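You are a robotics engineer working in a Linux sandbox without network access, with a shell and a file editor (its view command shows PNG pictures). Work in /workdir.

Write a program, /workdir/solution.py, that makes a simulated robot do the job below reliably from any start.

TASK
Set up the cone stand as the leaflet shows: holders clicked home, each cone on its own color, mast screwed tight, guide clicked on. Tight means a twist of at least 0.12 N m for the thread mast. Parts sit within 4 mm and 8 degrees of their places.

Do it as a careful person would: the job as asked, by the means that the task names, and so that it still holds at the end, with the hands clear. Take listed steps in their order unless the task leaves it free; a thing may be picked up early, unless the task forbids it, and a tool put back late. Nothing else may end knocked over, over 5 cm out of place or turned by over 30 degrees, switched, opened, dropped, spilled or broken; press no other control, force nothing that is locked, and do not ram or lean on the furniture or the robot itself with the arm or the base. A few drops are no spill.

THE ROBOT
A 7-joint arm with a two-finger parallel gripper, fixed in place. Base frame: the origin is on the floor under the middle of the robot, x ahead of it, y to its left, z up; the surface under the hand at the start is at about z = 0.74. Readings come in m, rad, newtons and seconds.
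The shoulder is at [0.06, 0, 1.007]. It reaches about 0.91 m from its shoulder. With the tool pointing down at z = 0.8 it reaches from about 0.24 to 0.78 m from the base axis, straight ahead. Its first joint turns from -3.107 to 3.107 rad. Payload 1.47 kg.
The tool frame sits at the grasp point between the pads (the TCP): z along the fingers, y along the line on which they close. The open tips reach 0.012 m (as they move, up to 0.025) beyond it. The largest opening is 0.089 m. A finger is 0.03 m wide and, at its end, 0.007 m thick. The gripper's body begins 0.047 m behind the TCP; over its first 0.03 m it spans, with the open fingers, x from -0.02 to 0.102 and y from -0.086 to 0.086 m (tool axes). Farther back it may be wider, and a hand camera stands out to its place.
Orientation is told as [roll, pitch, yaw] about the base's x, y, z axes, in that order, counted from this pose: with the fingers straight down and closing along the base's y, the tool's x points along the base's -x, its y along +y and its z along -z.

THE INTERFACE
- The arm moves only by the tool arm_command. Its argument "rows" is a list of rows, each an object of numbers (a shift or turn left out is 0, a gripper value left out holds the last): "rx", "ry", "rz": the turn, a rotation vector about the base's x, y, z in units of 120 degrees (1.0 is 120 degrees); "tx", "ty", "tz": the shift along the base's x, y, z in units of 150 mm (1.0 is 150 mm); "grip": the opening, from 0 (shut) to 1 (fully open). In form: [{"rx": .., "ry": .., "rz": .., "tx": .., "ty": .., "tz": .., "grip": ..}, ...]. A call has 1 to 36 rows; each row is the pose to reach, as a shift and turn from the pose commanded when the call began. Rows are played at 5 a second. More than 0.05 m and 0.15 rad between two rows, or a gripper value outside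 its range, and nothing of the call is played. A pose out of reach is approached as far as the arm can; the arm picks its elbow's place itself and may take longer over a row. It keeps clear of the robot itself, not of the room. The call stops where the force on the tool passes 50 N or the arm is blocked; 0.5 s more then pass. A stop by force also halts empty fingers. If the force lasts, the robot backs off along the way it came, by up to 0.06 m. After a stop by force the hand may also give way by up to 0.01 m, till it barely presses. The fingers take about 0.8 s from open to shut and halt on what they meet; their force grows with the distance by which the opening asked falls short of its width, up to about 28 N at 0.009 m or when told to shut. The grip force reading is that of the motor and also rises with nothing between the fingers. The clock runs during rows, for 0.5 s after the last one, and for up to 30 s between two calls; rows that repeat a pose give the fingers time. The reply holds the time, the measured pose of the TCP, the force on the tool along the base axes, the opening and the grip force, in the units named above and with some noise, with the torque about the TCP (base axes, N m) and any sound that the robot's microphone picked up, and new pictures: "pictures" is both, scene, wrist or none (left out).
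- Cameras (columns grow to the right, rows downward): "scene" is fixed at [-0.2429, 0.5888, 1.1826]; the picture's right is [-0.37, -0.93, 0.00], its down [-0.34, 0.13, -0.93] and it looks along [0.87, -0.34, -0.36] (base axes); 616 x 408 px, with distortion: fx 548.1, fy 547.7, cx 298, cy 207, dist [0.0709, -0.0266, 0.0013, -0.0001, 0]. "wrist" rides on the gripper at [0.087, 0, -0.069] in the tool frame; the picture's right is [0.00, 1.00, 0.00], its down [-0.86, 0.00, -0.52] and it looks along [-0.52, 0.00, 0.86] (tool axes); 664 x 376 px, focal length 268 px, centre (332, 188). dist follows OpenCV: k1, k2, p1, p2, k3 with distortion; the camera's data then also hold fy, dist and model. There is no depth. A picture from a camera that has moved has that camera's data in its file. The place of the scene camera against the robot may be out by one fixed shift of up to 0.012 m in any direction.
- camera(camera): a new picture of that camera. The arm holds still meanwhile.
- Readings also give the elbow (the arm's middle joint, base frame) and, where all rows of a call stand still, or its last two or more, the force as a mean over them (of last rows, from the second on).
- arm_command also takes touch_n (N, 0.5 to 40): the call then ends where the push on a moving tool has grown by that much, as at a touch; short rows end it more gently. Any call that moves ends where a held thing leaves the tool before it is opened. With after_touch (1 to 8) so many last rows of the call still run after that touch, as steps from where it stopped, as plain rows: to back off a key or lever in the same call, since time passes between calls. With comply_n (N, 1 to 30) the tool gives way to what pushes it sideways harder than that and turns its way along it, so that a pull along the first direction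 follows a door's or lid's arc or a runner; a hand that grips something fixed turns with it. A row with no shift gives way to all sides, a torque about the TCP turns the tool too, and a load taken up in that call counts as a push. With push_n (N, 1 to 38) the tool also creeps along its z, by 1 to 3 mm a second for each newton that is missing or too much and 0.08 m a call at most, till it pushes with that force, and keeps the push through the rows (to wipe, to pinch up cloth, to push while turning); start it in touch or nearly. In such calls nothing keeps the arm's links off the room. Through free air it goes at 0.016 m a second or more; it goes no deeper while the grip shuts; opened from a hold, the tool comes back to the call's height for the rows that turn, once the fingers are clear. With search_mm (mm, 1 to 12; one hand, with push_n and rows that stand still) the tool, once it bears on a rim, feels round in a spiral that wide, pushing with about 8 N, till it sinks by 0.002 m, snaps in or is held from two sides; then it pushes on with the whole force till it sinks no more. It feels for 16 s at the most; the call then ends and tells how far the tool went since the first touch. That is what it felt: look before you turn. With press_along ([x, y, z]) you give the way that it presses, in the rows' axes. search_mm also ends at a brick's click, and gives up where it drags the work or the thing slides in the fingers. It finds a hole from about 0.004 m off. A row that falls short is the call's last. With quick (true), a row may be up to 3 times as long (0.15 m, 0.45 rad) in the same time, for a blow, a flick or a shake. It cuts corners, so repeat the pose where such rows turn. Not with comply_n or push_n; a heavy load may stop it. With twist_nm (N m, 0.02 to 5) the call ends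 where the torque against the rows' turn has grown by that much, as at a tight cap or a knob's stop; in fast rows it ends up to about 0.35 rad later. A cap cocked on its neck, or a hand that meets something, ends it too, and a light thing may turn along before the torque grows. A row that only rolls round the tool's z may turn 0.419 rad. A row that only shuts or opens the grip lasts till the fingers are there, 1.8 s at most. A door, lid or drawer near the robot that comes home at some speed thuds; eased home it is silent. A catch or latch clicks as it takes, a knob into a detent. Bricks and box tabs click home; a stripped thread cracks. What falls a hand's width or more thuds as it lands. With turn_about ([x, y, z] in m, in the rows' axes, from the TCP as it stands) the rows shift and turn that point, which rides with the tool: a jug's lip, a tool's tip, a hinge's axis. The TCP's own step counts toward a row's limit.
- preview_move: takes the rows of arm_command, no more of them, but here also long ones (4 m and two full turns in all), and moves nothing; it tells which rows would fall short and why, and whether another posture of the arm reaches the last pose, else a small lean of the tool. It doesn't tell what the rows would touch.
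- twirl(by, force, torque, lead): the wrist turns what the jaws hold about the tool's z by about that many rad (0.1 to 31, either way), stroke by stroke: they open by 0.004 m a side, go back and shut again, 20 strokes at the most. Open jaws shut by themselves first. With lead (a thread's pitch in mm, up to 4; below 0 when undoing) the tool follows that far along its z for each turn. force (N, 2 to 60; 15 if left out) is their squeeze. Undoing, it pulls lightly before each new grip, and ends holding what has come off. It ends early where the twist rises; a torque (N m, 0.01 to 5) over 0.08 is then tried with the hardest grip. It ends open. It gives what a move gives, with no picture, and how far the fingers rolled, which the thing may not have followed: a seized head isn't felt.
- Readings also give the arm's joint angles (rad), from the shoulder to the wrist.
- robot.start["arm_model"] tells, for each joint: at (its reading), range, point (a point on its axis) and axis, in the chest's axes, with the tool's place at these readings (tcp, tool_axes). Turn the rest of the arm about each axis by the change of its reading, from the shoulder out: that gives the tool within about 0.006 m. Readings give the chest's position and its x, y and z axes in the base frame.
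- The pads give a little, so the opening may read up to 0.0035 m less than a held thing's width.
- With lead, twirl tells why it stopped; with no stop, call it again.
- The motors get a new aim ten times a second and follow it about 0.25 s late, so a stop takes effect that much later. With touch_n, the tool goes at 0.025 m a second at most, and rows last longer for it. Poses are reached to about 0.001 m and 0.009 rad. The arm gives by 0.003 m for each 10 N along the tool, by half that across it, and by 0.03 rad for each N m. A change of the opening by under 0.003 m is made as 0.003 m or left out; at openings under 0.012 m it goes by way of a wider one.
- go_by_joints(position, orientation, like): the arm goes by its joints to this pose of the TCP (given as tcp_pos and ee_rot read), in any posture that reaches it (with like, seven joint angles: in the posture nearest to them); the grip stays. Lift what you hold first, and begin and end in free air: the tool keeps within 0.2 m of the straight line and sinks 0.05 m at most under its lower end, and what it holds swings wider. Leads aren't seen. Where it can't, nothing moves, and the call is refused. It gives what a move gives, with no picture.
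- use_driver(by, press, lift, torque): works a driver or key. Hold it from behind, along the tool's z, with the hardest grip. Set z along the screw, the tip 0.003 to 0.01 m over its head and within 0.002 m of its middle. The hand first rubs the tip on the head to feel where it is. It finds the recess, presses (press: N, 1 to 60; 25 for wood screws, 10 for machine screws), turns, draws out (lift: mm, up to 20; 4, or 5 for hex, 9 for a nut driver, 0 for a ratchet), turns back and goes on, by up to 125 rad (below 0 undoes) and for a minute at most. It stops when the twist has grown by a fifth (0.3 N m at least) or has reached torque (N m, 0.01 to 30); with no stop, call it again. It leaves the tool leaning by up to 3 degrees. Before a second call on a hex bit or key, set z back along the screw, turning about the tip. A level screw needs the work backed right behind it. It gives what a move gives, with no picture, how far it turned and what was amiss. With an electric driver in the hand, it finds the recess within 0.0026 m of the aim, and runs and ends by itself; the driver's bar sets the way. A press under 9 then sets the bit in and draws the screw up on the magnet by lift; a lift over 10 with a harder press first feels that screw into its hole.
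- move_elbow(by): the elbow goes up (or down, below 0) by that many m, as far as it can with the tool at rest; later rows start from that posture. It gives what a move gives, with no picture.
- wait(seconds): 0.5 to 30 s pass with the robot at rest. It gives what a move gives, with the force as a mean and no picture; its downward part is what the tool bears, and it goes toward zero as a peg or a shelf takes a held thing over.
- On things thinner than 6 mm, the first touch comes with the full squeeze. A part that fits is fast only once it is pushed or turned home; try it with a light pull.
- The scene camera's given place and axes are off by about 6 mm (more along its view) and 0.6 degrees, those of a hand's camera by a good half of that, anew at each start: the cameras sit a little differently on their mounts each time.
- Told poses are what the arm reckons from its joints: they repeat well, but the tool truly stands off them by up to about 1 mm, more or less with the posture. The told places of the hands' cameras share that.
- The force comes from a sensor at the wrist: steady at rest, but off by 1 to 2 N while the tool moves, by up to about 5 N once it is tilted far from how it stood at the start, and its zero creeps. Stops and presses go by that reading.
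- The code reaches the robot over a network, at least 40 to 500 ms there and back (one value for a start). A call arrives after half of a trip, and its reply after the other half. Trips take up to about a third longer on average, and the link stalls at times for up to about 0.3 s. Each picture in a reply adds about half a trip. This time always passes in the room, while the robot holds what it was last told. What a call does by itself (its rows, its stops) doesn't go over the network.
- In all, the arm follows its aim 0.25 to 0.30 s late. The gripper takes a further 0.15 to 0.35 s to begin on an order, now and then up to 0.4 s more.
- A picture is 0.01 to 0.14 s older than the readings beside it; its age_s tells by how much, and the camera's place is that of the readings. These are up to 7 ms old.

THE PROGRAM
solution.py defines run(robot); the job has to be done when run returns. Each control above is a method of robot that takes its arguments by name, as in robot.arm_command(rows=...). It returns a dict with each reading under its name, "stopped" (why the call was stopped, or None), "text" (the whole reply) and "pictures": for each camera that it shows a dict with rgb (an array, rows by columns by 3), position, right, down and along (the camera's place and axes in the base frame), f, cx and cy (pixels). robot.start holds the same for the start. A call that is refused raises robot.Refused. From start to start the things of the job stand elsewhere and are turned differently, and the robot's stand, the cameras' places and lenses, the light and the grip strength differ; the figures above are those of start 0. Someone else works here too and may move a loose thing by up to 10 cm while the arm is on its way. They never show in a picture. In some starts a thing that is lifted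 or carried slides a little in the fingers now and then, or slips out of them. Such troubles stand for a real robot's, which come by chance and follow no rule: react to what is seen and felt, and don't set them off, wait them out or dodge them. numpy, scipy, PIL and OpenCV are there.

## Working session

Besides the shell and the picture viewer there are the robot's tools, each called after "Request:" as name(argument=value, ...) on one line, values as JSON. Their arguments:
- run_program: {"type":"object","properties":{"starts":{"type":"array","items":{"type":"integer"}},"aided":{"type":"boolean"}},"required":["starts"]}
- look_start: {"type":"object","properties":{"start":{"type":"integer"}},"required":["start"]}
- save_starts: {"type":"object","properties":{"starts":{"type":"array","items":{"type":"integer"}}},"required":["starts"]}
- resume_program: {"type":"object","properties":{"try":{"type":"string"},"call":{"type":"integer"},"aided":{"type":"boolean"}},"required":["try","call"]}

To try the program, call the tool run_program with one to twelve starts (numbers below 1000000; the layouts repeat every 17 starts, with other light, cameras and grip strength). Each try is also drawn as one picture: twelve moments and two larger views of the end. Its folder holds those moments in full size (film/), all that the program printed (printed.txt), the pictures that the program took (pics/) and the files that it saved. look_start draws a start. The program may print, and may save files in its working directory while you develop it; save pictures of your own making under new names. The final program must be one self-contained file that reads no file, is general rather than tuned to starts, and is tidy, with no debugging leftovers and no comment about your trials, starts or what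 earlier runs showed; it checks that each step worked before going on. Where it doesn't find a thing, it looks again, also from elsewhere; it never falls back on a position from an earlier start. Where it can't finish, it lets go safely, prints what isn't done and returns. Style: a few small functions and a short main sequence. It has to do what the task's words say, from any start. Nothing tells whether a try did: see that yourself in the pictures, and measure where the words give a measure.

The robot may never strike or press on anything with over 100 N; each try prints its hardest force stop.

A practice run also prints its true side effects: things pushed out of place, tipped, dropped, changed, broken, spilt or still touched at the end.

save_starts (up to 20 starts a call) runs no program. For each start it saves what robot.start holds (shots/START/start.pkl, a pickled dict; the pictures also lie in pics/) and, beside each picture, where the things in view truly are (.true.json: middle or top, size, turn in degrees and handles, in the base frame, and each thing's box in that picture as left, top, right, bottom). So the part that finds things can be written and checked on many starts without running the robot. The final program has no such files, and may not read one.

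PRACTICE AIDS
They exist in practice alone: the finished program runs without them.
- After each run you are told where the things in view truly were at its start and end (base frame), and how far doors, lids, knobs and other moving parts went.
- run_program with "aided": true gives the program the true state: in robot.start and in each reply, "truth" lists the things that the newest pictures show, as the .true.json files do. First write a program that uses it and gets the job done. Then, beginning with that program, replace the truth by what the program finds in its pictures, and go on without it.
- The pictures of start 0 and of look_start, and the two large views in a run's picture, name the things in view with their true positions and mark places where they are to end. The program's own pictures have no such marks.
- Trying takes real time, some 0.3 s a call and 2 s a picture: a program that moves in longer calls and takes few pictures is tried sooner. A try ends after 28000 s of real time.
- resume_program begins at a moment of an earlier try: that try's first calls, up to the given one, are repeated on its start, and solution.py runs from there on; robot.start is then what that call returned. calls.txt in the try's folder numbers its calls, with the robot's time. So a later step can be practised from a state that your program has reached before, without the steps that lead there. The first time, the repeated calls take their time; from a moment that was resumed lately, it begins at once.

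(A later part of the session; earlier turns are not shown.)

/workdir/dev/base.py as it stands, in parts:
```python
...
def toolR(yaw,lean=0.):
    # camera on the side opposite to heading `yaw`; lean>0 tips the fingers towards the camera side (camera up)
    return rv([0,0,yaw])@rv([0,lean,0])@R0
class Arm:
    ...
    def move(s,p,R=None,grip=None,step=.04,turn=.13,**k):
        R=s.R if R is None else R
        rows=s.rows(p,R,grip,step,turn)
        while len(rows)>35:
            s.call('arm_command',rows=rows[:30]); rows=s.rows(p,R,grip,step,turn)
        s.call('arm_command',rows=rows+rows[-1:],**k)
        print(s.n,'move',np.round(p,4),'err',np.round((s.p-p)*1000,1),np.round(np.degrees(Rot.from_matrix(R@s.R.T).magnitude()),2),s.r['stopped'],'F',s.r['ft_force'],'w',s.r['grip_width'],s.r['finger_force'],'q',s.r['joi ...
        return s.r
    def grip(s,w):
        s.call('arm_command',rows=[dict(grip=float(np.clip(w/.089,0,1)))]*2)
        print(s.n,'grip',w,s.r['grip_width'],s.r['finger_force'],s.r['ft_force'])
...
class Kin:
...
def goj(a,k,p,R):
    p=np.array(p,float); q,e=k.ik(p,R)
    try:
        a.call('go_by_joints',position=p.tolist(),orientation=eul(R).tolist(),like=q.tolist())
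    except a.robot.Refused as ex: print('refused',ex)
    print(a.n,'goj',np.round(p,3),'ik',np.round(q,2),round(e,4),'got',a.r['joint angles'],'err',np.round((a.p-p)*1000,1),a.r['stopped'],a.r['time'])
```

View /workdir/dev/t.png

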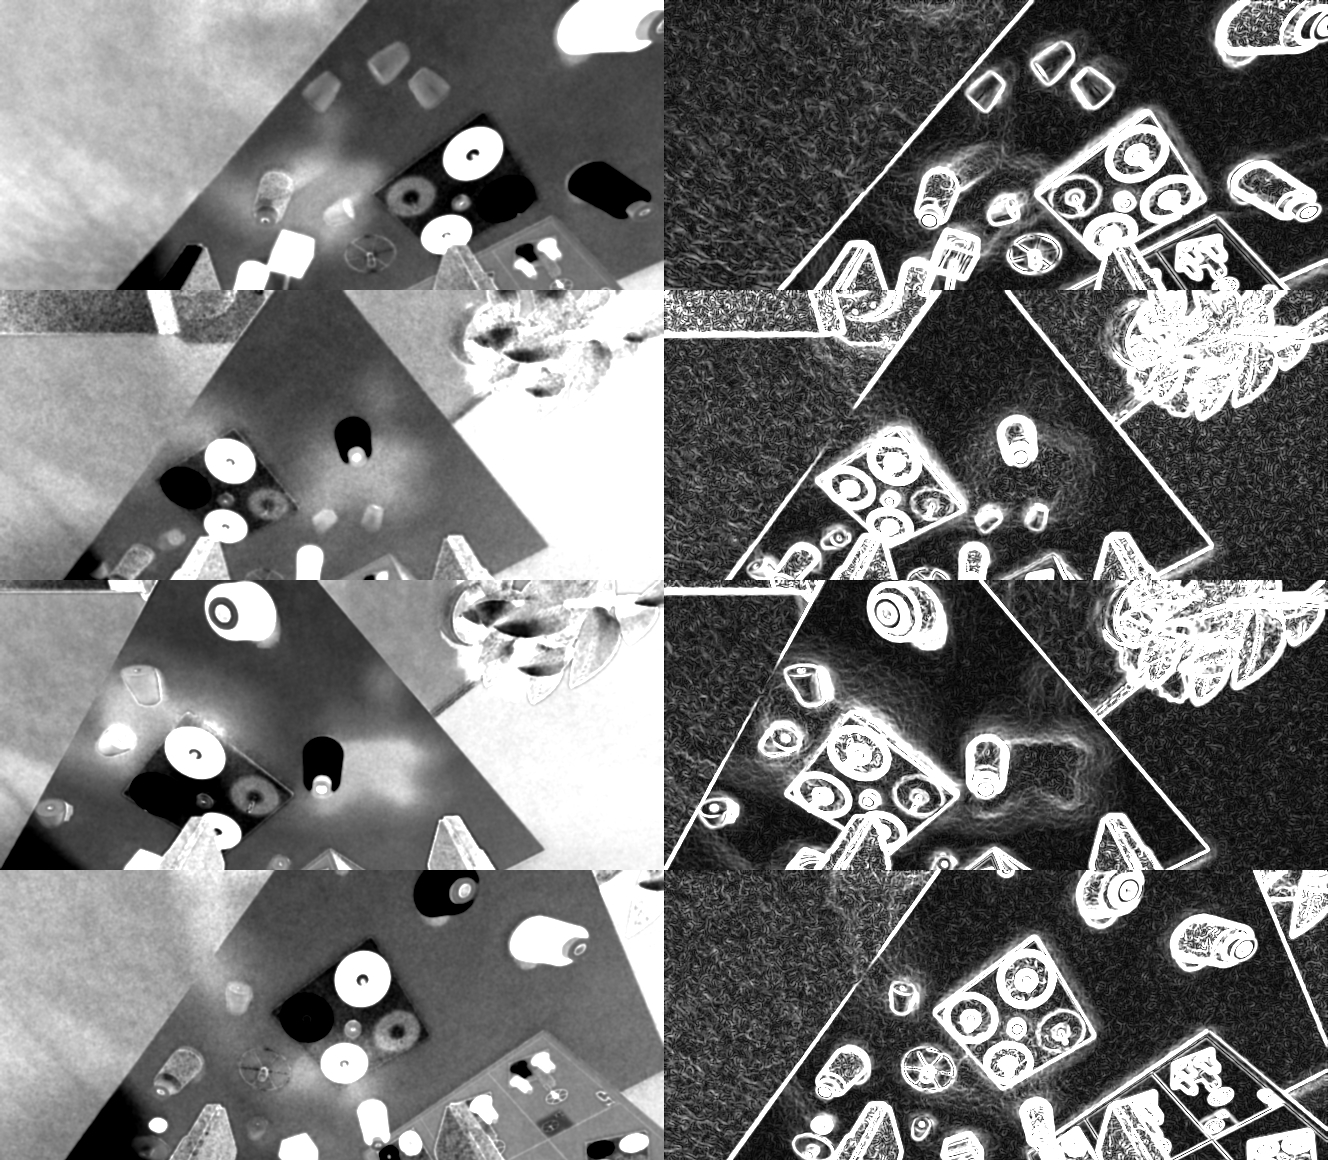

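```bash
cd /workdir; cat > solution.py <<'E'
import sys; sys.path.insert(0,'/workdir/dev')
from base import *
def run(robot):
    a=Arm(robot); k=Kin(robot.start)
    log=[robot.start]
    T=robot.start['truth']
    b=np.array([t for t in T if t['name']=='cone stand base'][0]['centre'])
    az0=np.arctan2(b[1],b[0]-.06)
    def rec():
        r=dict(a.r); r.update(robot.camera(camera='wrist')); log.append(r)
    goj(a,k,[.06+.42*np.cos(az0),.42*np.sin(az0),1.07],toolR(az0+np.pi,.54))
    a.grip(0.0)
    for r,az in ((.42,0),(.42,-.6),(.64,-.45),(.64,0),(.64,.45),(.42,.6)):
        az+=az0
        goj(a,k,[.06+r*np.cos(az),r*np.sin(az),1.06],toolR(az+np.pi,.54)); rec()
    goj(a,k,[b[0],b[1],1.0],toolR(az0+np.pi+2.3))
    for y in (2.3,.77,-.77,-2.3):
        a.move([b[0],b[1],.97],toolR(az0+np.pi+y),turn=.14); rec()
    pickle.dump(log,open('log.pkl','wb'))
E
```

```text
(no output)
```

Request:
run_program(starts=[0,1,2,3,4,5,6,7,8,9,10,11], aided=true)

```text
start 0: the program ran to its end; ended at 34 s after 23 calls; force stops 0; side effects: none; picture: runs/005_start0/film.png
truly, at the start (base frame, m): cone stand base middle [0.548, 0.424, 0.765], turned 133.0 degrees; yellow serger cone middle [0.717, 0.081, 0.787], turned 8.0 degrees; green serger cone middle [0.529, 0.145, 0.787], turned 119.0 degrees; red serger cone middle [0.32, 0.515, 0.787], turned 33.0 degrees; blue serger cone middle [0.519, 0.617, 0.787], turned 47.0 degrees; thread mast middle [0.66, 0.158, 0.835], turned -114.0 degrees; thread guide middle [0.681, 0.299, 0.754], turned -131.0 degrees; cone holder middle [0.356, 0.299, 0.755], turned 129.0 degrees; cone holder middle [0.384, 0.348, 0.755], turned -132.0 degrees; cone holder middle [0.388, 0.219, 0.755], turned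 137.0 degrees; cone holder middle [0.577, 0.239, 0.755], turned -55.0 degrees; mast block middle [0.66, 0.158, 0.76], turned -24.0 degrees
truly, at the end (base frame, m): cone stand base middle [0.548, 0.424, 0.765], turned 133.0 degrees; yellow serger cone middle [0.717, 0.081, 0.787], turned 8.0 degrees; green serger cone middle [0.529, 0.145, 0.787], turned 119.0 degrees; red serger cone middle [0.32, 0.515, 0.787], turned 33.0 degrees; blue serger cone middle [0.519, 0.617, 0.787], turned 47.0 degrees; thread mast middle [0.66, 0.158, 0.835], turned -114.0 degrees; thread guide middle [0.681, 0.299, 0.754], turned -131.0 degrees; cone holder middle [0.356, 0.299, 0.755], turned 129.0 degrees; cone holder middle [0.384, 0.348, 0.755], turned -132.0 degrees; cone holder middle [0.388, 0.219, 0.755], turned 137.0 degrees; cone holder middle [0.577, 0.239, 0.755], turned -55.0 degrees; leaflet middle [0.802, 0.5, 0.873], turned -50.0 degrees; mast block middle [0.66, 0.158, 0.76], turned -24.0 degrees
1 goj [0.377 0.275 1.07 ] ik [ 0.72 -0.6  -0.    2.49  0.    0.7  -0.  ] 0.0001 got [0.709, -0.595, 0.007, 2.492, 0.0, 0.707, 0.005] err [ 0.1 -0.1 -0.3] None 3.6
2 grip 0.0 0.0 21.0 [-0.1, 0.1, 0.1]
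3 goj [0.377 0.275 1.06 ] ik [ 0.72 -0.59 -0.    2.52  0.    0.67 -0.  ] 0.0002 got [0.709, -0.59, 0.007, 2.517, 0.0, 0.677, 0.003] err [ 0.3  0.1 -0.1] None 6.9
4 goj [0.477 0.048 1.06 ] ik [ 0.12 -0.59 -0.    2.52 -0.    0.67 -0.  ] 0.0001 got [0.113, -0.593, 0.002, 2.52, -0.002, 0.675, 0.0] err [-0.2 -0.7 -0.2] None 8.9
5 goj [0.678 0.168 1.06 ] ik [ 0.26  0.17 -0.    1.78  0.    0.65 -0.  ] 0.0 got [0.194, 0.168, 0.075, 1.782, -0.028, 0.653, 0.019] err [-0.3 -0.8  0.5] None 11.7
6 goj [0.543 0.42  1.06 ] ik [ 0.71  0.17 -0.    1.78  0.    0.65 -0.  ] 0.0 got [0.696, 0.168, 0.024, 1.78, -0.014, 0.658, 0.016] err [-1.6  0.9  0.3] None 13.3
7 goj [0.312 0.588 1.06 ] ik [ 1.16  0.17 -0.    1.78  0.    0.65 -0.  ] 0.0 got [1.129, 0.173, 0.035, 1.775, -0.007, 0.658, 0.007] err [ 1.6 -0.6 -0.5] None 15.8
8 goj [0.166 0.406 1.06 ] ik [ 1.32 -0.59 -0.    2.52 -0.    0.67 -0.  ] 0.0002 got [1.271, -0.588, 0.038, 2.513, 0.035, 0.679, -0.026] err [0.9 0.8 0.2] None 18.5
9 goj [0.548 0.424 1.   ] ik [ 0.71  0.66 -0.    1.01  0.    1.47 -2.3 ] 0.0 got [0.681, 0.663, 0.061, 1.014, -0.037, 1.464, -2.283] err [ 0.2  0.1 -0.4] None 22.4
10 move [0.548 0.424 0.97 ] err [0.1 0.2 0.1] 0.01 None F [-0.1, 0.3, 0.0] w 0.0 21.2 q [0.675, 0.653, 0.065, 1.115, -0.04, 1.375, -2.281]
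11 move [0.548 0.424 0.97 ] err [-0.2  0.1 -0.2] 0.27 None F [-0.1, 0.0, -0.2] w 0.0 21.0 q [0.84, 0.658, -0.202, 1.121, 0.129, 1.375, -0.829]
12 move [0.548 0.424 0.97 ] err [ 0.4 -0.3 -0.1] 0.41 None F [-0.1, 0.1, 0.1] w 0.0 20.9 q [0.988, 0.695, -0.463, 1.11, 0.3, 1.4, 0.623]
13 move [0.548 0.424 0.97 ] err [-0.5  0.3  0.5] 0.46 None F [-0.2, -0.1, 0.0] w 0.0 21.1 q [1.121, 0.761, -0.717, 1.089, 0.476, 1.452, 2.072]

start 1: the program ran to its end; ended at 34 s after 23 calls; force stops 0; side effects: none; picture: runs/005_start1/film.png
truly, at the start (base frame, m): cone stand base middle [0.53, 0.233, 0.765], turned -45.0 degrees; yellow serger cone middle [0.368, 0.183, 0.787], turned -171.0 degrees; green serger cone middle [0.626, 0.041, 0.787], turned 143.0 degrees; red serger cone middle [0.419, 0.379, 0.787], turned -50.0 degrees; blue serger cone middle [0.349, 0.322, 0.787], turned -151.0 degrees; thread mast middle [0.77, 0.054, 0.835], turned -160.0 degrees; thread guide middle [0.751, 0.209, 0.754], turned -142.0 degrees; cone holder middle [0.653, 0.335, 0.755], turned 39.0 degrees; cone holder middle [0.57, 0.478, 0.755], turned 107.0 degrees; cone holder middle [0.41, 0.529, 0.755], turned -168.0 degrees; cone holder middle [0.44, 0.112, 0.755], turned -63.0 degrees; leaflet middle [0.772, 0.492, 0.873], turned -49.0 degrees
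truly, at the end (base frame, m): cone stand base middle [0.53, 0.233, 0.765], turned -45.0 degrees; yellow serger cone middle [0.368, 0.183, 0.787], turned -171.0 degrees; green serger cone middle [0.626, 0.041, 0.787], turned 143.0 degrees; red serger cone middle [0.419, 0.379, 0.787], turned -50.0 degrees; blue serger cone middle [0.349, 0.322, 0.787], turned -151.0 degrees; thread mast middle [0.77, 0.054, 0.835], turned -160.0 degrees; thread guide middle [0.751, 0.209, 0.754], turned -142.0 degrees; cone holder middle [0.653, 0.335, 0.755], turned 39.0 degrees; cone holder middle [0.57, 0.478, 0.755], turned 107.0 degrees; cone holder middle [0.41, 0.529, 0.755], turned -168.0 degrees; cone holder middle [0.44, 0.112, 0.755], turned -63.0 degrees; mast block middle [0.77, 0.054, 0.76], turned -70.0 degrees; leaflet middle [0.772, 0.492, 0.873], turned -49.0 degrees
1 goj [0.436 0.187 1.07 ] ik [ 0.46 -0.6  -0.    2.49 -0.    0.7   0.  ] 0.0001 got [0.466, -0.597, -0.005, 2.492, -0.002, 0.707, 0.005] err [-0.2 -0.2 -0.2] None 3.7
2 grip 0.0 0.0 20.7 [0.4, -0.1, -0.1]
3 goj [0.436 0.187 1.06 ] ik [ 0.46 -0.59 -0.    2.52 -0.    0.67  0.  ] 0.0002 got [0.464, -0.592, -0.005, 2.517, -0.002, 0.679, 0.005] err [0.4 0.1 0.5] None 7.0
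4 goj [ 0.476 -0.059  1.06 ] ik [-0.14 -0.59 -0.    2.52 -0.    0.67  0.  ] 0.0002 got [-0.133, -0.59, -0.007, 2.517, -0.005, 0.675, 0.002] err [ 0.3 -0.4  0.1] None 9.0
5 goj [0.7   0.007 1.06 ] ik [ 0.01  0.17 -0.    1.78 -0.    0.65  0.  ] 0.0 got [-0.045, 0.171, 0.061, 1.777, -0.019, 0.658, 0.019] err [ 0.1  0.1 -0.1] None 11.1
6 goj [0.633 0.284 1.06 ] ik [ 0.46  0.17 -0.    1.78 -0.    0.65  0.  ] 0.0 got [0.452, 0.171, 0.012, 1.773, -0.012, 0.661, 0.01] err [0.2 0.4 0.2] None 12.8
7 goj [0.453 0.505 1.06 ] ik [ 0.91  0.17 -0.    1.78 -0.    0.65  0.  ] 0.0 got [0.925, 0.169, -0.017, 1.78, 0.002, 0.651, -0.005] err [ 1.5 -1.  -0.2] None 15.3
8 goj [0.265 0.366 1.06 ] ik [ 1.06 -0.59 -0.    2.52 -0.    0.67  0.  ] 0.0002 got [1.028, -0.592, 0.03, 2.52, 0.023, 0.674, -0.016] err [ 0.3 -0.   0.1] None 18.1
9 goj [0.53  0.233 1.   ] ik [ 0.46  0.16 -0.    1.74 -0.    1.23 -2.3 ] 0.0 got [0.473, 0.168, -0.016, 1.74, 0.005, 1.236, -2.3] err [0.6 0.1 0.1] None 21.9
10 move [0.53  0.233 0.97 ] err [0.1 0.3 0. ] 0.18 None F [-0.2, 0.2, 0.3] w 0.0 21.6 q [0.471, 0.183, -0.012, 1.806, 0.005, 1.154, -2.302]
11 move [0.53  0.233 0.97 ] err [-0.4 -0.1  0.1] 0.51 None F [0.1, -0.3, -0.1] w 0.0 20.5 q [0.552, 0.185, -0.099, 1.805, 0.019, 1.159, -0.791]
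12 move [0.53  0.233 0.97 ] err [-0.4  0.  -0.1] 0.26 None F [0.1, 0.2, 0.5] w 0.0 20.7 q [0.635, 0.185, -0.188, 1.808, 0.037, 1.154, 0.744]
13 move [0.53  0.233 0.97 ] err [0.9 0.4 0.2] 0.39 None F [0.1, -0.1, 0.1] w 0.0 21.0 q [0.721, 0.19, -0.284, 1.805, 0.059, 1.154, 2.265]

start 2: the program ran to its end; ended at 36 s after 23 calls; force stops 0; side effects: none; picture: runs/005_start2/film.png
truly, at the start (base frame, m): cone stand base middle [0.424, 0.269, 0.765], turned -45.0 degrees; yellow serger cone middle [0.505, 0.086, 0.787], turned 84.0 degrees; green serger cone middle [0.626, -0.04, 0.787], turned -82.0 degrees; red serger cone middle [0.158, 0.418, 0.787], turned -164.0 degrees; blue serger cone middle [0.383, 0.471, 0.787], turned -128.0 degrees; thread mast middle [0.588, 0.185, 0.835], turned -102.0 degrees; thread guide middle [0.644, 0.302, 0.754], turned 138.0 degrees; cone holder middle [0.224, 0.337, 0.755], turned -115.0 degrees; cone holder middle [0.397, 0.095, 0.755], turned 102.0 degrees; cone holder middle [0.242, 0.214, 0.755], turned -111.0 degrees; cone holder middle [0.767, 0.079, 0.755], turned 104.0 degrees; mast block middle [0.588, 0.185, 0.76], turned -12.0 degrees; thumb nut middle [0.665, -0.099, 0.747], turned -135.0 degrees; satin ribbon roll middle [0.735, -0.028, 0.752], turned -135.0 degrees
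truly, at the end (base frame, m): cone stand base middle [0.424, 0.269, 0.765], turned -45.0 degrees; yellow serger cone middle [0.505, 0.086, 0.787], turned 84.0 degrees; green serger cone middle [0.626, -0.04, 0.787], turned -82.0 degrees; red serger cone middle [0.158, 0.418, 0.787], turned -164.0 degrees; blue serger cone middle [0.383, 0.471, 0.787], turned -128.0 degrees; thread mast middle [0.588, 0.185, 0.835], turned -102.0 degrees; thread guide middle [0.644, 0.302, 0.754], turned 138.0 degrees; cone holder middle [0.224, 0.337, 0.755], turned -115.0 degrees; cone holder middle [0.397, 0.095, 0.755], turned 102.0 degrees; cone holder middle [0.242, 0.214, 0.755], turned -111.0 degrees; cone holder middle [0.767, 0.079, 0.755], turned 104.0 degrees; mast block middle [0.588, 0.185, 0.76], turned -12.0 degrees; leaflet middle [0.745, 0.46, 0.873], turned -43.0 degrees
1 goj [0.398 0.25  1.07 ] ik [ 0.64 -0.6  -0.    2.5  -0.    0.7   0.  ] 0.0001 got [0.637, -0.597, 0.0, 2.496, -0.002, 0.705, 0.003] err [-0.2 -0.3 -0.6] None 3.7
2 grip 0.0 0.0 21.3 [0.2, 0.8, 0.5]
3 goj [0.398 0.25  1.06 ] ik [ 0.64 -0.59 -0.    2.52 -0.    0.67  0.  ] 0.0002 got [0.637, -0.592, 0.002, 2.519, -0.002, 0.675, 0.003] err [-0.3  0.4  0. ] None 6.9
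4 goj [0.48  0.015 1.06 ] ik [ 0.04 -0.59 -0.    2.52  0.    0.67 -0.  ] 0.0002 got [0.038, -0.592, -0.005, 2.519, 0.009, 0.674, -0.009] err [-0.  -0.3  0.1] None 9.0
5 goj [0.689 0.119 1.06 ] ik [ 0.19  0.17 -0.    1.78  0.    0.65 -0.  ] 0.0 got [0.117, 0.173, 0.077, 1.773, -0.024, 0.66, 0.014] err [0.6 0.6 0.4] None 11.2
6 goj [0.575 0.38  1.06 ] ik [ 0.64  0.17 -0.    1.78  0.    0.65 -0.  ] 0.0 got [0.63, 0.168, 0.003, 1.78, -0.002, 0.656, 0.003] err [ 0.5 -1.7 -0.3] None 13.9
7 goj [0.358 0.566 1.06 ] ik [ 1.09  0.17 -0.    1.78  0.    0.65  0.  ] 0.0 got [1.042, 0.169, 0.045, 1.778, -0.012, 0.654, 0.007] err [ 1.3 -0.6  0.3] None 16.6
8 goj [0.198 0.397 1.06 ] ik [ 1.24 -0.59  0.    2.52 -0.    0.67  0.  ] 0.0002 got [1.201, -0.595, 0.033, 2.522, 0.024, 0.674, -0.017] err [ 0.3 -0.5 -0.5] None 18.9
9 goj [0.424 0.269 1.   ] ik [ 0.64 -0.08 -0.    2.03  0.    1.19 -2.3 ] 0.0 got [0.686, -0.077, -0.049, 2.03, -0.002, 1.185, -2.3] err [0.  0.4 0.1] None 23.7
10 move [0.424 0.269 0.97 ] err [-0.2 -0.1 -0.6] 0.13 None F [-0.1, -0.2, 0.6] w 0.0 21.1 q [0.682, -0.058, -0.045, 2.098, -0.002, 1.1, -2.3]
11 move [0.424 0.269 0.97 ] err [-0.2  0.1  0.5] 0.35 None F [0.0, -0.1, 0.1] w 0.0 21.6 q [0.625, -0.056, 0.01, 2.093, 0.007, 1.107, -0.771]
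12 move [0.424 0.269 0.97 ] err [ 0.5 -0.5 -0.2] 0.21 None F [0.3, 0.0, 0.2] w 0.0 21.4 q [0.567, -0.056, 0.065, 2.096, 0.007, 1.101, 0.764]
13 move [0.424 0.269 0.97 ] err [-1.   0.9 -0.3] 0.31 None F [0.2, -0.2, 0.4] w 0.0 21.1 q [0.515, -0.054, 0.122, 2.093, 0.009, 1.107, 2.297]

start 3: the program ran to its end; ended at 34 s after 23 calls; force stops 0; side effects: none; picture: runs/005_start3/film.png
truly, at the start (base frame, m): cone stand base middle [0.477, 0.14, 0.765], turned -46.0 degrees; yellow serger cone middle [0.675, -0.035, 0.787], turned -55.0 degrees; green serger cone middle [0.591, -0.072, 0.787], turned 111.0 degrees; red serger cone middle [0.337, 0.439, 0.787], turned -70.0 degrees; blue serger cone middle [0.384, 0.352, 0.787], turned 109.0 degrees; thread mast middle [0.848, 0.061, 0.835], turned -106.0 degrees; thread guide middle [0.737, 0.116, 0.754], turned -142.0 degrees; cone holder middle [0.553, 0.283, 0.755], turned 34.0 degrees; cone holder middle [0.279, 0.269, 0.755], turned -140.0 degrees; cone holder middle [0.675, 0.222, 0.755], turned 88.0 degrees; cone holder middle [0.766, -0.006, 0.755], turned -125.0 degrees; thumb nut middle [0.771, -0.205, 0.747], turned -135.0 degrees
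truly, at the end (base frame, m): cone stand base middle [0.477, 0.14, 0.765], turned -46.0 degrees; yellow serger cone middle [0.675, -0.035, 0.787], turned -55.0 degrees; green serger cone middle [0.591, -0.072, 0.787], turned 111.0 degrees; red serger cone middle [0.337, 0.439, 0.787], turned -70.0 degrees; blue serger cone middle [0.384, 0.352, 0.787], turned 109.0 degrees; thread mast middle [0.848, 0.061, 0.835], turned -106.0 degrees; thread guide middle [0.737, 0.116, 0.754], turned -142.0 degrees; cone holder middle [0.553, 0.283, 0.755], turned 34.0 degrees; cone holder middle [0.279, 0.269, 0.755], turned -140.0 degrees; cone holder middle [0.675, 0.222, 0.755], turned 88.0 degrees; cone holder middle [0.766, -0.006, 0.755], turned -125.0 degrees; leaflet middle [0.718, 0.456, 0.873], turned -57.0 degrees; mast block middle [0.848, 0.061, 0.76], turned -16.0 degrees
1 goj [0.458 0.134 1.07 ] ik [ 0.32 -0.6  -0.    2.49 -0.    0.71 -0.  ] 0.0001 got [0.318, -0.595, 0.007, 2.492, 0.003, 0.709, 0.0] err [-0.2  0.5 -0.1] None 3.5
2 grip 0.0 0.0 22.6 [0.8, -0.9, 0.1]
3 goj [0.458 0.134 1.06 ] ik [ 0.32 -0.59 -0.    2.52 -0.    0.68 -0.  ] 0.0002 got [0.316, -0.59, 0.007, 2.517, 0.003, 0.679, 0.0] err [-0.1 -0.1 -0.1] None 6.5
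4 goj [ 0.464 -0.114  1.06 ] ik [-0.28 -0.59 -0.    2.52  0.    0.68 -0.  ] 0.0002 got [-0.274, -0.592, -0.003, 2.519, 0.0, 0.675, -0.002] err [ 0.1 -0.8 -0.1] None 8.5
5 goj [ 0.695 -0.08   1.06 ] ik [-0.13  0.17 -0.    1.78 -0.    0.65 -0.  ] 0.0 got [-0.182, 0.168, 0.058, 1.782, -0.017, 0.651, 0.012] err [-0.5 -0.7  0.1] None 11.3
6 goj [0.667 0.204 1.06 ] ik [ 0.32  0.17 -0.    1.78 -0.    0.65 -0.  ] 0.0 got [0.323, 0.166, 0.005, 1.78, -0.009, 0.658, 0.005] err [-1.5  0.5  0.8] None 13.0
7 goj [0.518 0.447 1.06 ] ik [ 0.77  0.17 -0.    1.78 -0.    0.65  0.  ] 0.0 got [0.742, 0.169, 0.031, 1.778, -0.007, 0.656, 0.007] err [ 0.7 -1.5 -0.6] None 15.4
8 goj [0.313 0.335 1.06 ] ik [ 0.92 -0.59 -0.    2.52 -0.    0.68  0.  ] 0.0002 got [0.906, -0.592, 0.017, 2.517, 0.014, 0.677, -0.012] err [ 0.3 -0.1  0.4] None 18.2
9 goj [0.477 0.14  1.   ] ik [ 0.32 -0.12 -0.    2.08 -0.    1.18 -2.3 ] 0.0 got [0.358, -0.113, -0.035, 2.068, -0.002, 1.19, -2.3] err [ 0.9 -0.3  0.4] None 22.0
10 move [0.477 0.14  0.97 ] err [-0.3  0.  -0.7] 0.21 None F [0.1, 0.0, 0.1] w 0.0 22.6 q [0.358, -0.099, -0.031, 2.147, -0.003, 1.093, -2.295]
11 move [0.477 0.14  0.97 ] err [-0.3  0.6  0.3] 0.14 None F [-0.2, 0.1, 0.0] w 0.0 22.2 q [0.284, -0.099, 0.04, 2.142, 0.003, 1.098, -0.77]
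12 move [0.477 0.14  0.97 ] err [-0.2  0.4  0.3] 0.34 None F [0.0, 0.0, 0.1] w 0.0 23.4 q [0.209, -0.099, 0.11, 2.143, 0.016, 1.096, 0.754]
13 move [0.477 0.14  0.97 ] err [ 0.4 -0.7 -0.4] 0.18 None F [-0.1, 0.0, 0.0] w 0.0 22.7 q [0.134, -0.098, 0.182, 2.14, 0.021, 1.1, 2.285]

start 4: the program ran to its end; ended at 36 s after 23 calls; force stops 0; side effects: none; picture: runs/005_start4/film.png
truly, at the start (base frame, m): cone stand base middle [0.422, 0.264, 0.765], turned -60.0 degrees; yellow serger cone middle [0.606, 0.184, 0.787], turned -116.0 degrees; green serger cone middle [0.581, 0.039, 0.787], turned -152.0 degrees; red serger cone middle [0.581, 0.406, 0.787], turned 153.0 degrees; blue serger cone middle [0.305, 0.486, 0.787], turned 161.0 degrees; thread mast middle [0.723, 0.119, 0.835], turned -138.0 degrees; thread guide middle [0.68, 0.294, 0.754], turned 94.0 degrees; cone holder middle [0.53, 0.122, 0.755], turned -61.0 degrees; cone holder middle [0.478, 0.44, 0.755], turned 124.0 degrees; cone holder middle [0.47, 0.532, 0.755], turned 165.0 degrees; cone holder middle [0.621, -0.063, 0.755], turned 3.0 degrees
truly, at the end (base frame, m): cone stand base middle [0.422, 0.264, 0.765], turned -60.0 degrees; yellow serger cone middle [0.606, 0.184, 0.787], turned -116.0 degrees; green serger cone middle [0.581, 0.039, 0.787], turned -152.0 degrees; red serger cone middle [0.581, 0.406, 0.787], turned 153.0 degrees; blue serger cone middle [0.305, 0.486, 0.787], turned 161.0 degrees; thread mast middle [0.723, 0.119, 0.835], turned -138.0 degrees; thread guide middle [0.68, 0.294, 0.754], turned 94.0 degrees; cone holder middle [0.53, 0.122, 0.755], turned -61.0 degrees; cone holder middle [0.478, 0.44, 0.755], turned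 124.0 degrees; cone holder middle [0.47, 0.532, 0.755], turned 165.0 degrees; cone holder middle [0.621, -0.063, 0.755], turned 3.0 degrees; mast block middle [0.723, 0.119, 0.76], turned -48.0 degrees; leaflet middle [0.791, 0.475, 0.873], turned -51.0 degrees
1 goj [0.399 0.247 1.07 ] ik [ 0.63 -0.6  -0.    2.49  0.    0.71 -0.  ] 0.0001 got [0.609, -0.599, 0.016, 2.496, 0.024, 0.703, -0.023] err [ 0.1 -0.5 -0.5] None 3.1
2 grip 0.0 0.0 21.2 [-0.2, 0.0, 0.3]
3 goj [0.399 0.247 1.06 ] ik [ 0.63 -0.59 -0.    2.52  0.    0.67 -0.  ] 0.0002 got [0.606, -0.592, 0.021, 2.519, 0.023, 0.675, -0.017] err [ 0.3 -0.1  0.1] None 6.3
4 goj [0.48  0.013 1.06 ] ik [ 0.03 -0.59 -0.    2.52  0.    0.67 -0.  ] 0.0001 got [0.033, -0.592, -0.002, 2.52, -0.003, 0.674, 0.003] err [ 0.2 -0.4 -0.1] None 8.6
5 goj [0.69  0.115 1.06 ] ik [ 0.18  0.17 -0.    1.78  0.    0.65 -0.  ] 0.0 got [0.11, 0.168, 0.073, 1.78, -0.014, 0.654, 0.009] err [-0.3 -0.5  0.2] None 11.6
6 goj [0.577 0.377 1.06 ] ik [ 0.63  0.17 -0.    1.78  0.    0.65 -0.  ] 0.0 got [0.63, 0.169, -0.005, 1.778, 0.003, 0.654, -0.007] err [ 1.6 -2.   0.2] None 14.3
7 goj [0.362 0.564 1.06 ] ik [ 1.08  0.17 -0.    1.78  0.    0.65 -0.  ] 0.0 got [1.056, 0.168, 0.023, 1.78, -0.005, 0.656, -0.002] err [ 0.7 -1.3 -0.1] None 16.2
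8 goj [0.2   0.396 1.06 ] ik [ 1.23 -0.59 -0.    2.52  0.    0.68 -0.  ] 0.0002 got [1.203, -0.599, 0.021, 2.524, 0.023, 0.675, -0.023] err [ 1.  -1.8  0.5] None 18.5
9 goj [0.422 0.264 1.   ] ik [ 0.63 -0.09 -0.    2.05 -0.    1.19 -2.3 ] 0.0 got [0.681, -0.091, -0.047, 2.047, -0.007, 1.187, -2.297] err [-0.2 -0.4 -0.3] None 23.3
10 move [0.422 0.264 0.97 ] err [-0.3  0.5  0.1] 0.18 None F [-0.6, -0.4, 0.1] w 0.0 21.3 q [0.677, -0.072, -0.045, 2.112, 0.0, 1.1, -2.3]
11 move [0.422 0.264 0.97 ] err [-0.2 -0.4  0.6] 0.34 None F [-0.4, 0.1, 0.0] w 0.0 21.4 q [0.607, -0.073, 0.023, 2.114, 0.0, 1.1, -0.764]
12 move [0.422 0.264 0.97 ] err [ 0.1  0.4 -0.4] 0.22 None F [-0.5, 0.3, 0.3] w 0.0 21.0 q [0.543, -0.066, 0.086, 2.108, 0.005, 1.103, 0.764]
13 move [0.422 0.264 0.97 ] err [ 0.2  0.4 -0.1] 0.32 None F [-0.5, 0.1, 0.1] w 0.0 21.5 q [0.48, -0.07, 0.15, 2.11, 0.005, 1.1, 2.293]

start 5: the program ran to its end; ended at 31 s after 23 calls; force stops 0; side effects: none; picture: runs/005_start5/film.png
truly, at the start (base frame, m): cone stand base middle [0.495, 0.198, 0.765], turned -45.0 degrees; yellow serger cone middle [0.533, 0.386, 0.787], turned 140.0 degrees; green serger cone middle [0.555, -0.002, 0.787], turned 142.0 degrees; red serger cone middle [0.28, 0.353, 0.787], turned 24.0 degrees; blue serger cone middle [0.455, 0.357, 0.787], turned 41.0 degrees; thread mast middle [0.755, 0.051, 0.835], turned -164.0 degrees; thread guide middle [0.694, 0.267, 0.754], turned -138.0 degrees; cone holder middle [0.404, 0.098, 0.755], turned -33.0 degrees; cone holder middle [0.342, 0.274, 0.755], turned 73.0 degrees; cone holder middle [0.457, 0.046, 0.755], turned 83.0 degrees; cone holder middle [0.649, 0.082, 0.755], turned -126.0 degrees; thumb nut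 middle [0.735, -0.17, 0.747], turned -135.0 degrees; mast block middle [0.755, 0.051, 0.76], turned -74.0 degrees
truly, at the end (base frame, m): cone stand base middle [0.495, 0.198, 0.765], turned -45.0 degrees; yellow serger cone middle [0.533, 0.386, 0.787], turned 140.0 degrees; green serger cone middle [0.555, -0.002, 0.787], turned 142.0 degrees; red serger cone middle [0.28, 0.353, 0.787], turned 24.0 degrees; blue serger cone middle [0.455, 0.357, 0.787], turned 41.0 degrees; thread mast middle [0.755, 0.051, 0.835], turned -164.0 degrees; thread guide middle [0.694, 0.267, 0.754], turned -138.0 degrees; cone holder middle [0.404, 0.098, 0.755], turned -33.0 degrees; cone holder middle [0.342, 0.274, 0.755], turned 73.0 degrees; cone holder middle [0.457, 0.046, 0.755], turned 83.0 degrees; cone holder middle [0.649, 0.082, 0.755], turned -126.0 degrees; mast block middle [0.755, 0.051, 0.76], turned -74.0 degrees; leaflet middle [0.781, 0.429, 0.873], turned -42.0 degrees
1 goj [0.442 0.174 1.07 ] ik [ 0.43 -0.6  -0.    2.49  0.    0.71 -0.  ] 0.0001 got [0.421, -0.597, 0.005, 2.492, 0.01, 0.709, -0.009] err [-0.5  0.3 -0.1] None 3.5
2 grip 0.0 0.0 22.5 [0.2, 0.2, -0.1]
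3 goj [0.442 0.174 1.06 ] ik [ 0.43 -0.59 -0.    2.52  0.    0.67 -0.  ] 0.0002 got [0.421, -0.59, 0.005, 2.517, 0.012, 0.677, -0.01] err [ 0.3  0.4 -0.1] None 6.3
4 goj [ 0.474 -0.072  1.06 ] ik [-0.17 -0.59 -0.    2.52  0.    0.67 -0.  ] 0.0002 got [-0.164, -0.592, -0.007, 2.52, -0.007, 0.674, 0.003] err [-0.1  0.1 -0.1] None 8.7
5 goj [ 0.7   -0.015  1.06 ] ik [-0.02  0.17 -0.    1.78  0.    0.65 -0.  ] 0.0 got [-0.077, 0.169, 0.058, 1.78, -0.024, 0.654, 0.019] err [-0.2 -0.4  0.3] None 11.2
6 goj [0.642 0.265 1.06 ] ik [ 0.43  0.17 -0.    1.78  0.    0.65 -0.  ] 0.0 got [0.403, 0.169, 0.03, 1.775, -0.014, 0.66, 0.014] err [-1.   1.5  1.4] None 12.6
7 goj [0.469 0.492 1.06 ] ik [ 0.88  0.17 -0.    1.78 -0.    0.65  0.  ] 0.0 got [0.888, 0.166, -0.01, 1.782, 0.0, 0.654, 0.002] err [-1.7  0.4  0.9] None 14.1
8 goj [0.277 0.359 1.06 ] ik [ 1.03 -0.59  0.    2.52 -0.    0.67  0.  ] 0.0002 got [0.997, -0.592, 0.026, 2.519, 0.024, 0.675, -0.014] err [ 0.1 -0.1  0.3] None 16.6
9 goj [0.495 0.198 1.   ] ik [ 0.43  0.01 -0.    1.94  0.    1.2  -2.3 ] 0.0001 got [0.506, 0.009, -0.08, 1.936, 0.003, 1.196, -2.297] err [ 0.7  0.  -0.2] None 20.1
10 move [0.495 0.198 0.97 ] err [-0.7  0.  -0.1] 0.21 None F [0.0, 0.0, 0.1] w 0.0 22.9 q [0.503, 0.024, -0.077, 2.004, 0.005, 1.114, -2.306]
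11 move [0.495 0.198 0.97 ] err [-0.3  0.2 -0.1] 0.46 None F [-0.2, 0.1, -0.1] w 0.0 22.5 q [0.501, 0.031, -0.075, 1.995, 0.002, 1.122, -0.777]
12 move [0.495 0.198 0.97 ] err [0.1 0.2 0.7] 0.12 None F [0.1, -0.1, 0.0] w 0.0 22.9 q [0.501, 0.026, -0.075, 2.0, 0.003, 1.114, 0.768]
13 move [0.495 0.198 0.97 ] err [ 0.1  0.1 -0.2] 0.27 None F [0.0, 0.1, 0.0] w 0.0 22.6 q [0.501, 0.026, -0.073, 2.002, -0.002, 1.112, 2.304]

start 6: the program ran to its end; ended at 30 s after 23 calls; force stops 0; side effects: none; picture: runs/005_start6/film.png
truly, at the start (base frame, m): cone stand base middle [0.619, 0.322, 0.765], turned -43.0 degrees; yellow serger cone middle [0.448, 0.265, 0.787], turned -12.0 degrees; green serger cone middle [0.518, 0.195, 0.787], turned -2.0 degrees; red serger cone middle [0.638, 0.53, 0.787], turned 60.0 degrees; blue serger cone middle [0.403, 0.423, 0.787], turned 140.0 degrees; thread mast middle [0.816, 0.266, 0.835], turned -167.0 degrees; thread guide middle [0.699, 0.112, 0.754], turned 163.0 degrees; cone holder middle [0.295, 0.434, 0.755], turned 166.0 degrees; cone holder middle [0.511, 0.432, 0.755], turned 42.0 degrees; cone holder middle [0.431, 0.518, 0.755], turned -113.0 degrees; cone holder middle [0.735, 0.002, 0.755], turned 114.0 degrees
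truly, at the end (base frame, m): cone stand base middle [0.619, 0.322, 0.765], turned -43.0 degrees; yellow serger cone middle [0.448, 0.265, 0.787], turned -12.0 degrees; green serger cone middle [0.518, 0.195, 0.787], turned -2.0 degrees; red serger cone middle [0.638, 0.53, 0.787], turned 60.0 degrees; blue serger cone middle [0.403, 0.423, 0.787], turned 140.0 degrees; thread mast middle [0.816, 0.266, 0.835], turned -167.0 degrees; thread guide middle [0.699, 0.112, 0.754], turned 163.0 degrees; cone holder middle [0.295, 0.434, 0.755], turned 166.0 degrees; cone holder middle [0.511, 0.432, 0.755], turned 42.0 degrees; cone holder middle [0.431, 0.518, 0.755], turned -113.0 degrees; cone holder middle [0.735, 0.002, 0.755], turned 114.0 degrees; mast block middle [0.816, 0.266, 0.76], turned -77.0 degrees; leaflet middle [0.773, 0.628, 0.873], turned -44.0 degrees
1 goj [0.424 0.21  1.07 ] ik [ 0.52 -0.6  -0.    2.49  0.    0.7  -0.  ] 0.0001 got [0.51, -0.595, 0.009, 2.491, 0.017, 0.71, -0.016] err [ 0.3 -0.2  0.2] None 3.3
2 grip 0.0 0.0 20.5 [0.2, -0.2, -0.2]
3 goj [0.424 0.21  1.06 ] ik [ 0.52 -0.59 -0.    2.52  0.    0.67 -0.  ] 0.0002 got [0.51, -0.59, 0.009, 2.515, 0.017, 0.679, -0.016] err [ 0.7 -0.2 -0.1] None 5.9
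4 goj [ 0.479 -0.032  1.06 ] ik [-0.08 -0.59 -0.    2.52  0.    0.67 -0.  ] 0.0002 got [-0.075, -0.592, -0.003, 2.519, -0.003, 0.674, 0.005] err [ 0.3 -0.6  0.3] None 7.5
5 goj [0.698 0.046 1.06 ] ik [ 0.07  0.17 -0.    1.78  0.    0.65 -0.  ] 0.0 got [0.014, 0.173, 0.066, 1.775, -0.028, 0.656, 0.024] err [ 0.7  1.2 -0.7] None 9.3
6 goj [0.615 0.319 1.06 ] ik [ 0.52  0.17 -0.    1.78  0.    0.65 -0.  ] 0.0 got [0.515, 0.169, 0.005, 1.782, 0.0, 0.651, 0.0] err [ 0.9 -1.3  0.1] None 11.5
7 goj [0.42  0.529 1.06 ] ik [ 0.97  0.17 -0.    1.78  0.    0.65 -0.  ] 0.0 got [0.953, 0.171, 0.019, 1.777, -0.01, 0.656, 0.01] err [ 1.4 -0.4  0.2] None 13.6
8 goj [0.242 0.379 1.06 ] ik [ 1.12 -0.59 -0.    2.52  0.    0.67 -0.  ] 0.0002 got [1.098, -0.59, 0.021, 2.517, 0.026, 0.675, -0.017] err [0.6 0.3 0.3] None 16.2
9 goj [0.619 0.322 1.   ] ik [ 0.52  0.66 -0.    1.03  0.    1.46 -2.3 ] 0.0 got [0.538, 0.653, -0.026, 1.031, 0.021, 1.454, -2.309] err [ 0.   0.4 -0.3] None 19.6
10 move [0.619 0.322 0.97 ] err [ 0.6 -0.3  0.5] 0.41 None F [0.0, 0.1, 0.0] w 0.0 21.1 q [0.539, 0.653, -0.024, 1.112, 0.01, 1.381, -2.306]
11 move [0.619 0.322 0.97 ] err [ 0.   0.2 -0.4] 0.21 None F [0.0, 0.2, 0.1] w 0.0 20.4 q [0.667, 0.656, -0.236, 1.126, 0.147, 1.377, -0.845]
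12 move [0.619 0.322 0.97 ] err [-0.1  0.4  0.4] 0.21 None F [0.1, -0.1, 0.0] w 0.0 20.5 q [0.815, 0.696, -0.492, 1.112, 0.312, 1.407, 0.618]
13 move [0.619 0.322 0.97 ] err [ 0.4 -0.5 -0.1] 0.13 None F [0.2, 0.0, -0.2] w 0.0 20.6 q [0.948, 0.759, -0.747, 1.107, 0.492, 1.443, 2.066]

start 7: the program ran to its end; ended at 29 s after 23 calls; force stops 0; side effects: none; picture: runs/005_start7/film.png
truly, at the start (base frame, m): cone stand base middle [0.462, 0.365, 0.765], turned 135.0 degrees; yellow serger cone middle [0.795, 0.22, 0.787], turned 27.0 degrees; green serger cone middle [0.545, 0.206, 0.787], turned 1.0 degrees; red serger cone middle [0.26, 0.55, 0.787], turned -172.0 degrees; blue serger cone middle [0.321, 0.488, 0.787], turned 122.0 degrees; thread mast middle [0.678, 0.191, 0.835], turned -138.0 degrees; thread guide middle [0.616, 0.107, 0.754], turned -125.0 degrees; cone holder middle [0.417, 0.586, 0.755], turned -86.0 degrees; cone holder middle [0.175, 0.521, 0.755], turned 63.0 degrees; cone holder middle [0.373, 0.215, 0.755], turned 116.0 degrees; cone holder middle [0.619, 0.411, 0.755], turned -74.0 degrees; thumb nut middle [0.665, -0.028, 0.747], turned -135.0 degrees; satin ribbon roll middle [0.735, 0.043, 0.752], turned -135.0 degrees; mast block middle [0.678, 0.191, 0.76], turned -48.0 degrees; white reel flange middle [0.742, -0.078, 0.751], turned -135.0 degrees
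truly, at the end (base frame, m): cone stand base middle [0.462, 0.365, 0.765], turned 135.0 degrees; yellow serger cone middle [0.795, 0.22, 0.787], turned 27.0 degrees; green serger cone middle [0.545, 0.206, 0.787], turned 1.0 degrees; red serger cone middle [0.26, 0.55, 0.787], turned -172.0 degrees; blue serger cone middle [0.321, 0.488, 0.787], turned 122.0 degrees; thread mast middle [0.678, 0.191, 0.835], turned -138.0 degrees; thread guide middle [0.616, 0.107, 0.754], turned -125.0 degrees; cone holder middle [0.417, 0.586, 0.755], turned -86.0 degrees; cone holder middle [0.175, 0.521, 0.755], turned 63.0 degrees; cone holder middle [0.373, 0.215, 0.755], turned 116.0 degrees; cone holder middle [0.619, 0.411, 0.755], turned -74.0 degrees; leaflet middle [0.656, 0.621, 0.873], turned -53.0 degrees; mast block middle [0.678, 0.191, 0.76], turned -48.0 degrees
1 goj [0.371 0.282 1.07 ] ik [ 0.74 -0.6  -0.    2.49  0.    0.71 -0.  ] 0.0001 got [0.731, -0.597, 0.005, 2.494, 0.005, 0.705, -0.003] err [0.1 0.2 0.2] None 3.7
2 grip 0.0 0.0 19.2 [0.0, -0.1, 0.1]
3 goj [0.371 0.282 1.06 ] ik [ 0.74 -0.59 -0.    2.52  0.    0.67 -0.  ] 0.0001 got [0.731, -0.592, 0.005, 2.519, 0.005, 0.674, -0.005] err [-0.   0.4 -0.1] None 6.5
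4 goj [0.476 0.057 1.06 ] ik [ 0.14 -0.59 -0.    2.52  0.    0.67 -0.  ] 0.0001 got [0.138, -0.59, -0.002, 2.517, 0.0, 0.677, 0.0] err [ 0.1 -0.2  0. ] None 8.1
5 goj [0.674 0.181 1.06 ] ik [ 0.29  0.17 -0.    1.78  0.    0.65 -0.  ] 0.0 got [0.218, 0.169, 0.077, 1.782, -0.024, 0.649, 0.019] err [-0.3  1.2 -0.1] None 9.9
6 goj [0.534 0.43  1.06 ] ik [ 0.74  0.17 -0.    1.78  0.    0.65 -0.  ] 0.0 got [0.723, 0.169, 0.019, 1.78, -0.007, 0.651, 0.003] err [-1.2  1.4  0. ] None 11.4
7 goj [0.3   0.593 1.06 ] ik [ 1.19  0.17 -0.    1.78  0.    0.65 -0.  ] 0.0 got [1.152, 0.171, 0.042, 1.778, -0.021, 0.654, 0.019] err [-0.9  0.3 -0.2] None 12.9
8 goj [0.157 0.409 1.06 ] ik [ 1.34 -0.59 -0.    2.52  0.    0.67 -0.  ] 0.0001 got [1.306, -0.593, 0.031, 2.519, 0.021, 0.677, -0.012] err [-0.5 -0.3  0. ] None 14.8
9 goj [0.462 0.365 1.   ] ik [ 0.74  0.23 -0.    1.66  0.    1.25 -2.3 ] 0.0 got [0.716, 0.234, 0.024, 1.655, -0.007, 1.258, -2.297] err [ 0.4 -0.1 -0.3] None 18.2
10 move [0.462 0.365 0.97 ] err [-0.7  0.4  0.6] 0.34 None F [-0.2, 0.0, -0.2] w 0.0 19.1 q [0.712, 0.237, 0.03, 1.735, -0.007, 1.164, -2.295]
11 move [0.462 0.365 0.97 ] err [ 0.8 -0.4 -0.2] 0.41 None F [0.4, 0.0, -0.3] w 0.0 18.9 q [0.806, 0.244, -0.079, 1.726, 0.023, 1.171, -0.782]
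12 move [0.462 0.365 0.97 ] err [-0.6  0.3 -0.3] 0.22 None F [-0.1, 0.1, -0.1] w 0.0 18.8 q [0.977, 0.248, -0.269, 1.731, 0.073, 1.169, 0.717]
13 move [0.462 0.365 0.97 ] err [ 0.4 -0.5  0.2] 0.33 None F [0.2, 0.1, 0.1] w 0.0 19.2 q [1.08, 0.258, -0.389, 1.73, 0.11, 1.173, 2.218]

start 8: the program ran to its end; ended at 32 s after 23 calls; force stops 0; side effects: none; picture: runs/005_start8/film.png
truly, at the start (base frame, m): cone stand base middle [0.516, 0.245, 0.765], turned -139.0 degrees; yellow serger cone middle [0.671, 0.056, 0.787], turned -68.0 degrees; green serger cone middle [0.607, -0.01, 0.787], turned 3.0 degrees; red serger cone middle [0.386, 0.382, 0.787], turned 39.0 degrees; blue serger cone middle [0.423, 0.512, 0.787], turned 75.0 degrees; thread mast middle [0.796, 0.06, 0.835], turned -138.0 degrees; thread guide middle [0.74, 0.177, 0.754], turned -143.0 degrees; cone holder middle [0.468, 0.427, 0.755], turned 136.0 degrees; cone holder middle [0.304, 0.321, 0.755], turned -164.0 degrees; cone holder middle [0.391, 0.162, 0.755], turned -134.0 degrees; cone holder middle [0.605, 0.128, 0.755], turned 151.0 degrees
truly, at the end (base frame, m): cone stand base middle [0.516, 0.245, 0.765], turned -139.0 degrees; yellow serger cone middle [0.671, 0.056, 0.787], turned -68.0 degrees; green serger cone middle [0.607, -0.01, 0.787], turned 3.0 degrees; red serger cone middle [0.386, 0.382, 0.787], turned 39.0 degrees; blue serger cone middle [0.423, 0.512, 0.787], turned 75.0 degrees; thread mast middle [0.796, 0.06, 0.835], turned -138.0 degrees; thread guide middle [0.74, 0.177, 0.754], turned -143.0 degrees; cone holder middle [0.468, 0.427, 0.755], turned 136.0 degrees; cone holder middle [0.304, 0.321, 0.755], turned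 -164.0 degrees; cone holder middle [0.391, 0.162, 0.755], turned -134.0 degrees; cone holder middle [0.605, 0.128, 0.755], turned 151.0 degrees; leaflet middle [0.858, 0.38, 0.873], turned -57.0 degrees; mast block middle [0.796, 0.06, 0.76], turned -48.0 degrees
1 goj [0.43  0.199 1.07 ] ik [ 0.49 -0.6  -0.    2.49 -0.    0.7  -0.  ] 0.0001 got [0.499, -0.597, -0.005, 2.492, -0.002, 0.709, 0.0] err [-0.2  0.  -0.4] None 3.7
2 grip 0.0 0.0 22.7 [0.0, 0.7, 0.2]
3 goj [0.43  0.199 1.06 ] ik [ 0.49 -0.59 -0.    2.52 -0.    0.67 -0.  ] 0.0002 got [0.499, -0.592, -0.005, 2.517, -0.002, 0.679, -0.002] err [0.  0.2 0.2] None 7.1
4 goj [ 0.478 -0.045  1.06 ] ik [-0.11 -0.59 -0.    2.52 -0.    0.67  0.  ] 0.0002 got [-0.103, -0.593, -0.007, 2.519, 0.0, 0.677, -0.003] err [-0.3 -0.4  0.3] None 9.1
5 goj [0.699 0.028 1.06 ] ik [ 0.04  0.17 -0.    1.78  0.    0.65  0.  ] 0.0 got [-0.017, 0.171, 0.066, 1.777, -0.014, 0.656, 0.009] err [0.3 0.8 0. ] None 11.1
6 goj [0.624 0.303 1.06 ] ik [ 0.49  0.17 -0.    1.78  0.    0.65 -0.  ] 0.0 got [0.483, 0.169, 0.014, 1.778, -0.012, 0.654, 0.012] err [-0.8  1.3  0. ] None 12.7
7 goj [0.436 0.518 1.06 ] ik [ 0.94  0.17 -0.    1.78  0.    0.65 -0.  ] 0.0 got [0.922, 0.171, 0.026, 1.777, -0.01, 0.658, 0.007] err [-1.2  0.8 -0.2] None 14.5
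8 goj [0.253 0.373 1.06 ] ik [ 1.09 -0.59 -0.    2.52  0.    0.67 -0.  ] 0.0002 got [1.056, -0.595, 0.033, 2.524, 0.03, 0.67, -0.023] err [-0.2 -0.1  0. ] None 16.5
9 goj [0.516 0.245 1.   ] ik [ 0.49  0.14 -0.    1.77  0.    1.23 -2.3 ] 0.0001 got [0.572, 0.141, -0.084, 1.773, 0.009, 1.227, -2.306] err [ 0.2 -0.2  0. ] None 20.2
10 move [0.516 0.245 0.97 ] err [-0.4  0.1 -0.6] 0.32 None F [0.0, -0.1, -0.3] w 0.0 22.6 q [0.565, 0.157, -0.079, 1.843, 0.019, 1.141, -2.311]
11 move [0.516 0.245 0.97 ] err [0.5 0.1 0.2] 0.48 None F [-0.1, 0.2, -0.2] w 0.0 22.4 q [0.632, 0.162, -0.148, 1.836, 0.024, 1.148, -0.796]
12 move [0.516 0.245 0.97 ] err [-0.5  0.   0. ] 0.39 None F [-0.2, 0.1, -0.1] w 0.0 23.1 q [0.703, 0.162, -0.223, 1.84, 0.035, 1.148, 0.749]
13 move [0.516 0.245 0.97 ] err [ 0.1 -0.3  0.5] 0.3 None F [-0.2, 0.2, -0.1] w 0.0 22.6 q [0.775, 0.164, -0.302, 1.84, 0.051, 1.147, 2.258]

start 9: the program ran to its end; ended at 35 s after 23 calls; force stops 0; side effects: none; picture: runs/005_start9/film.png
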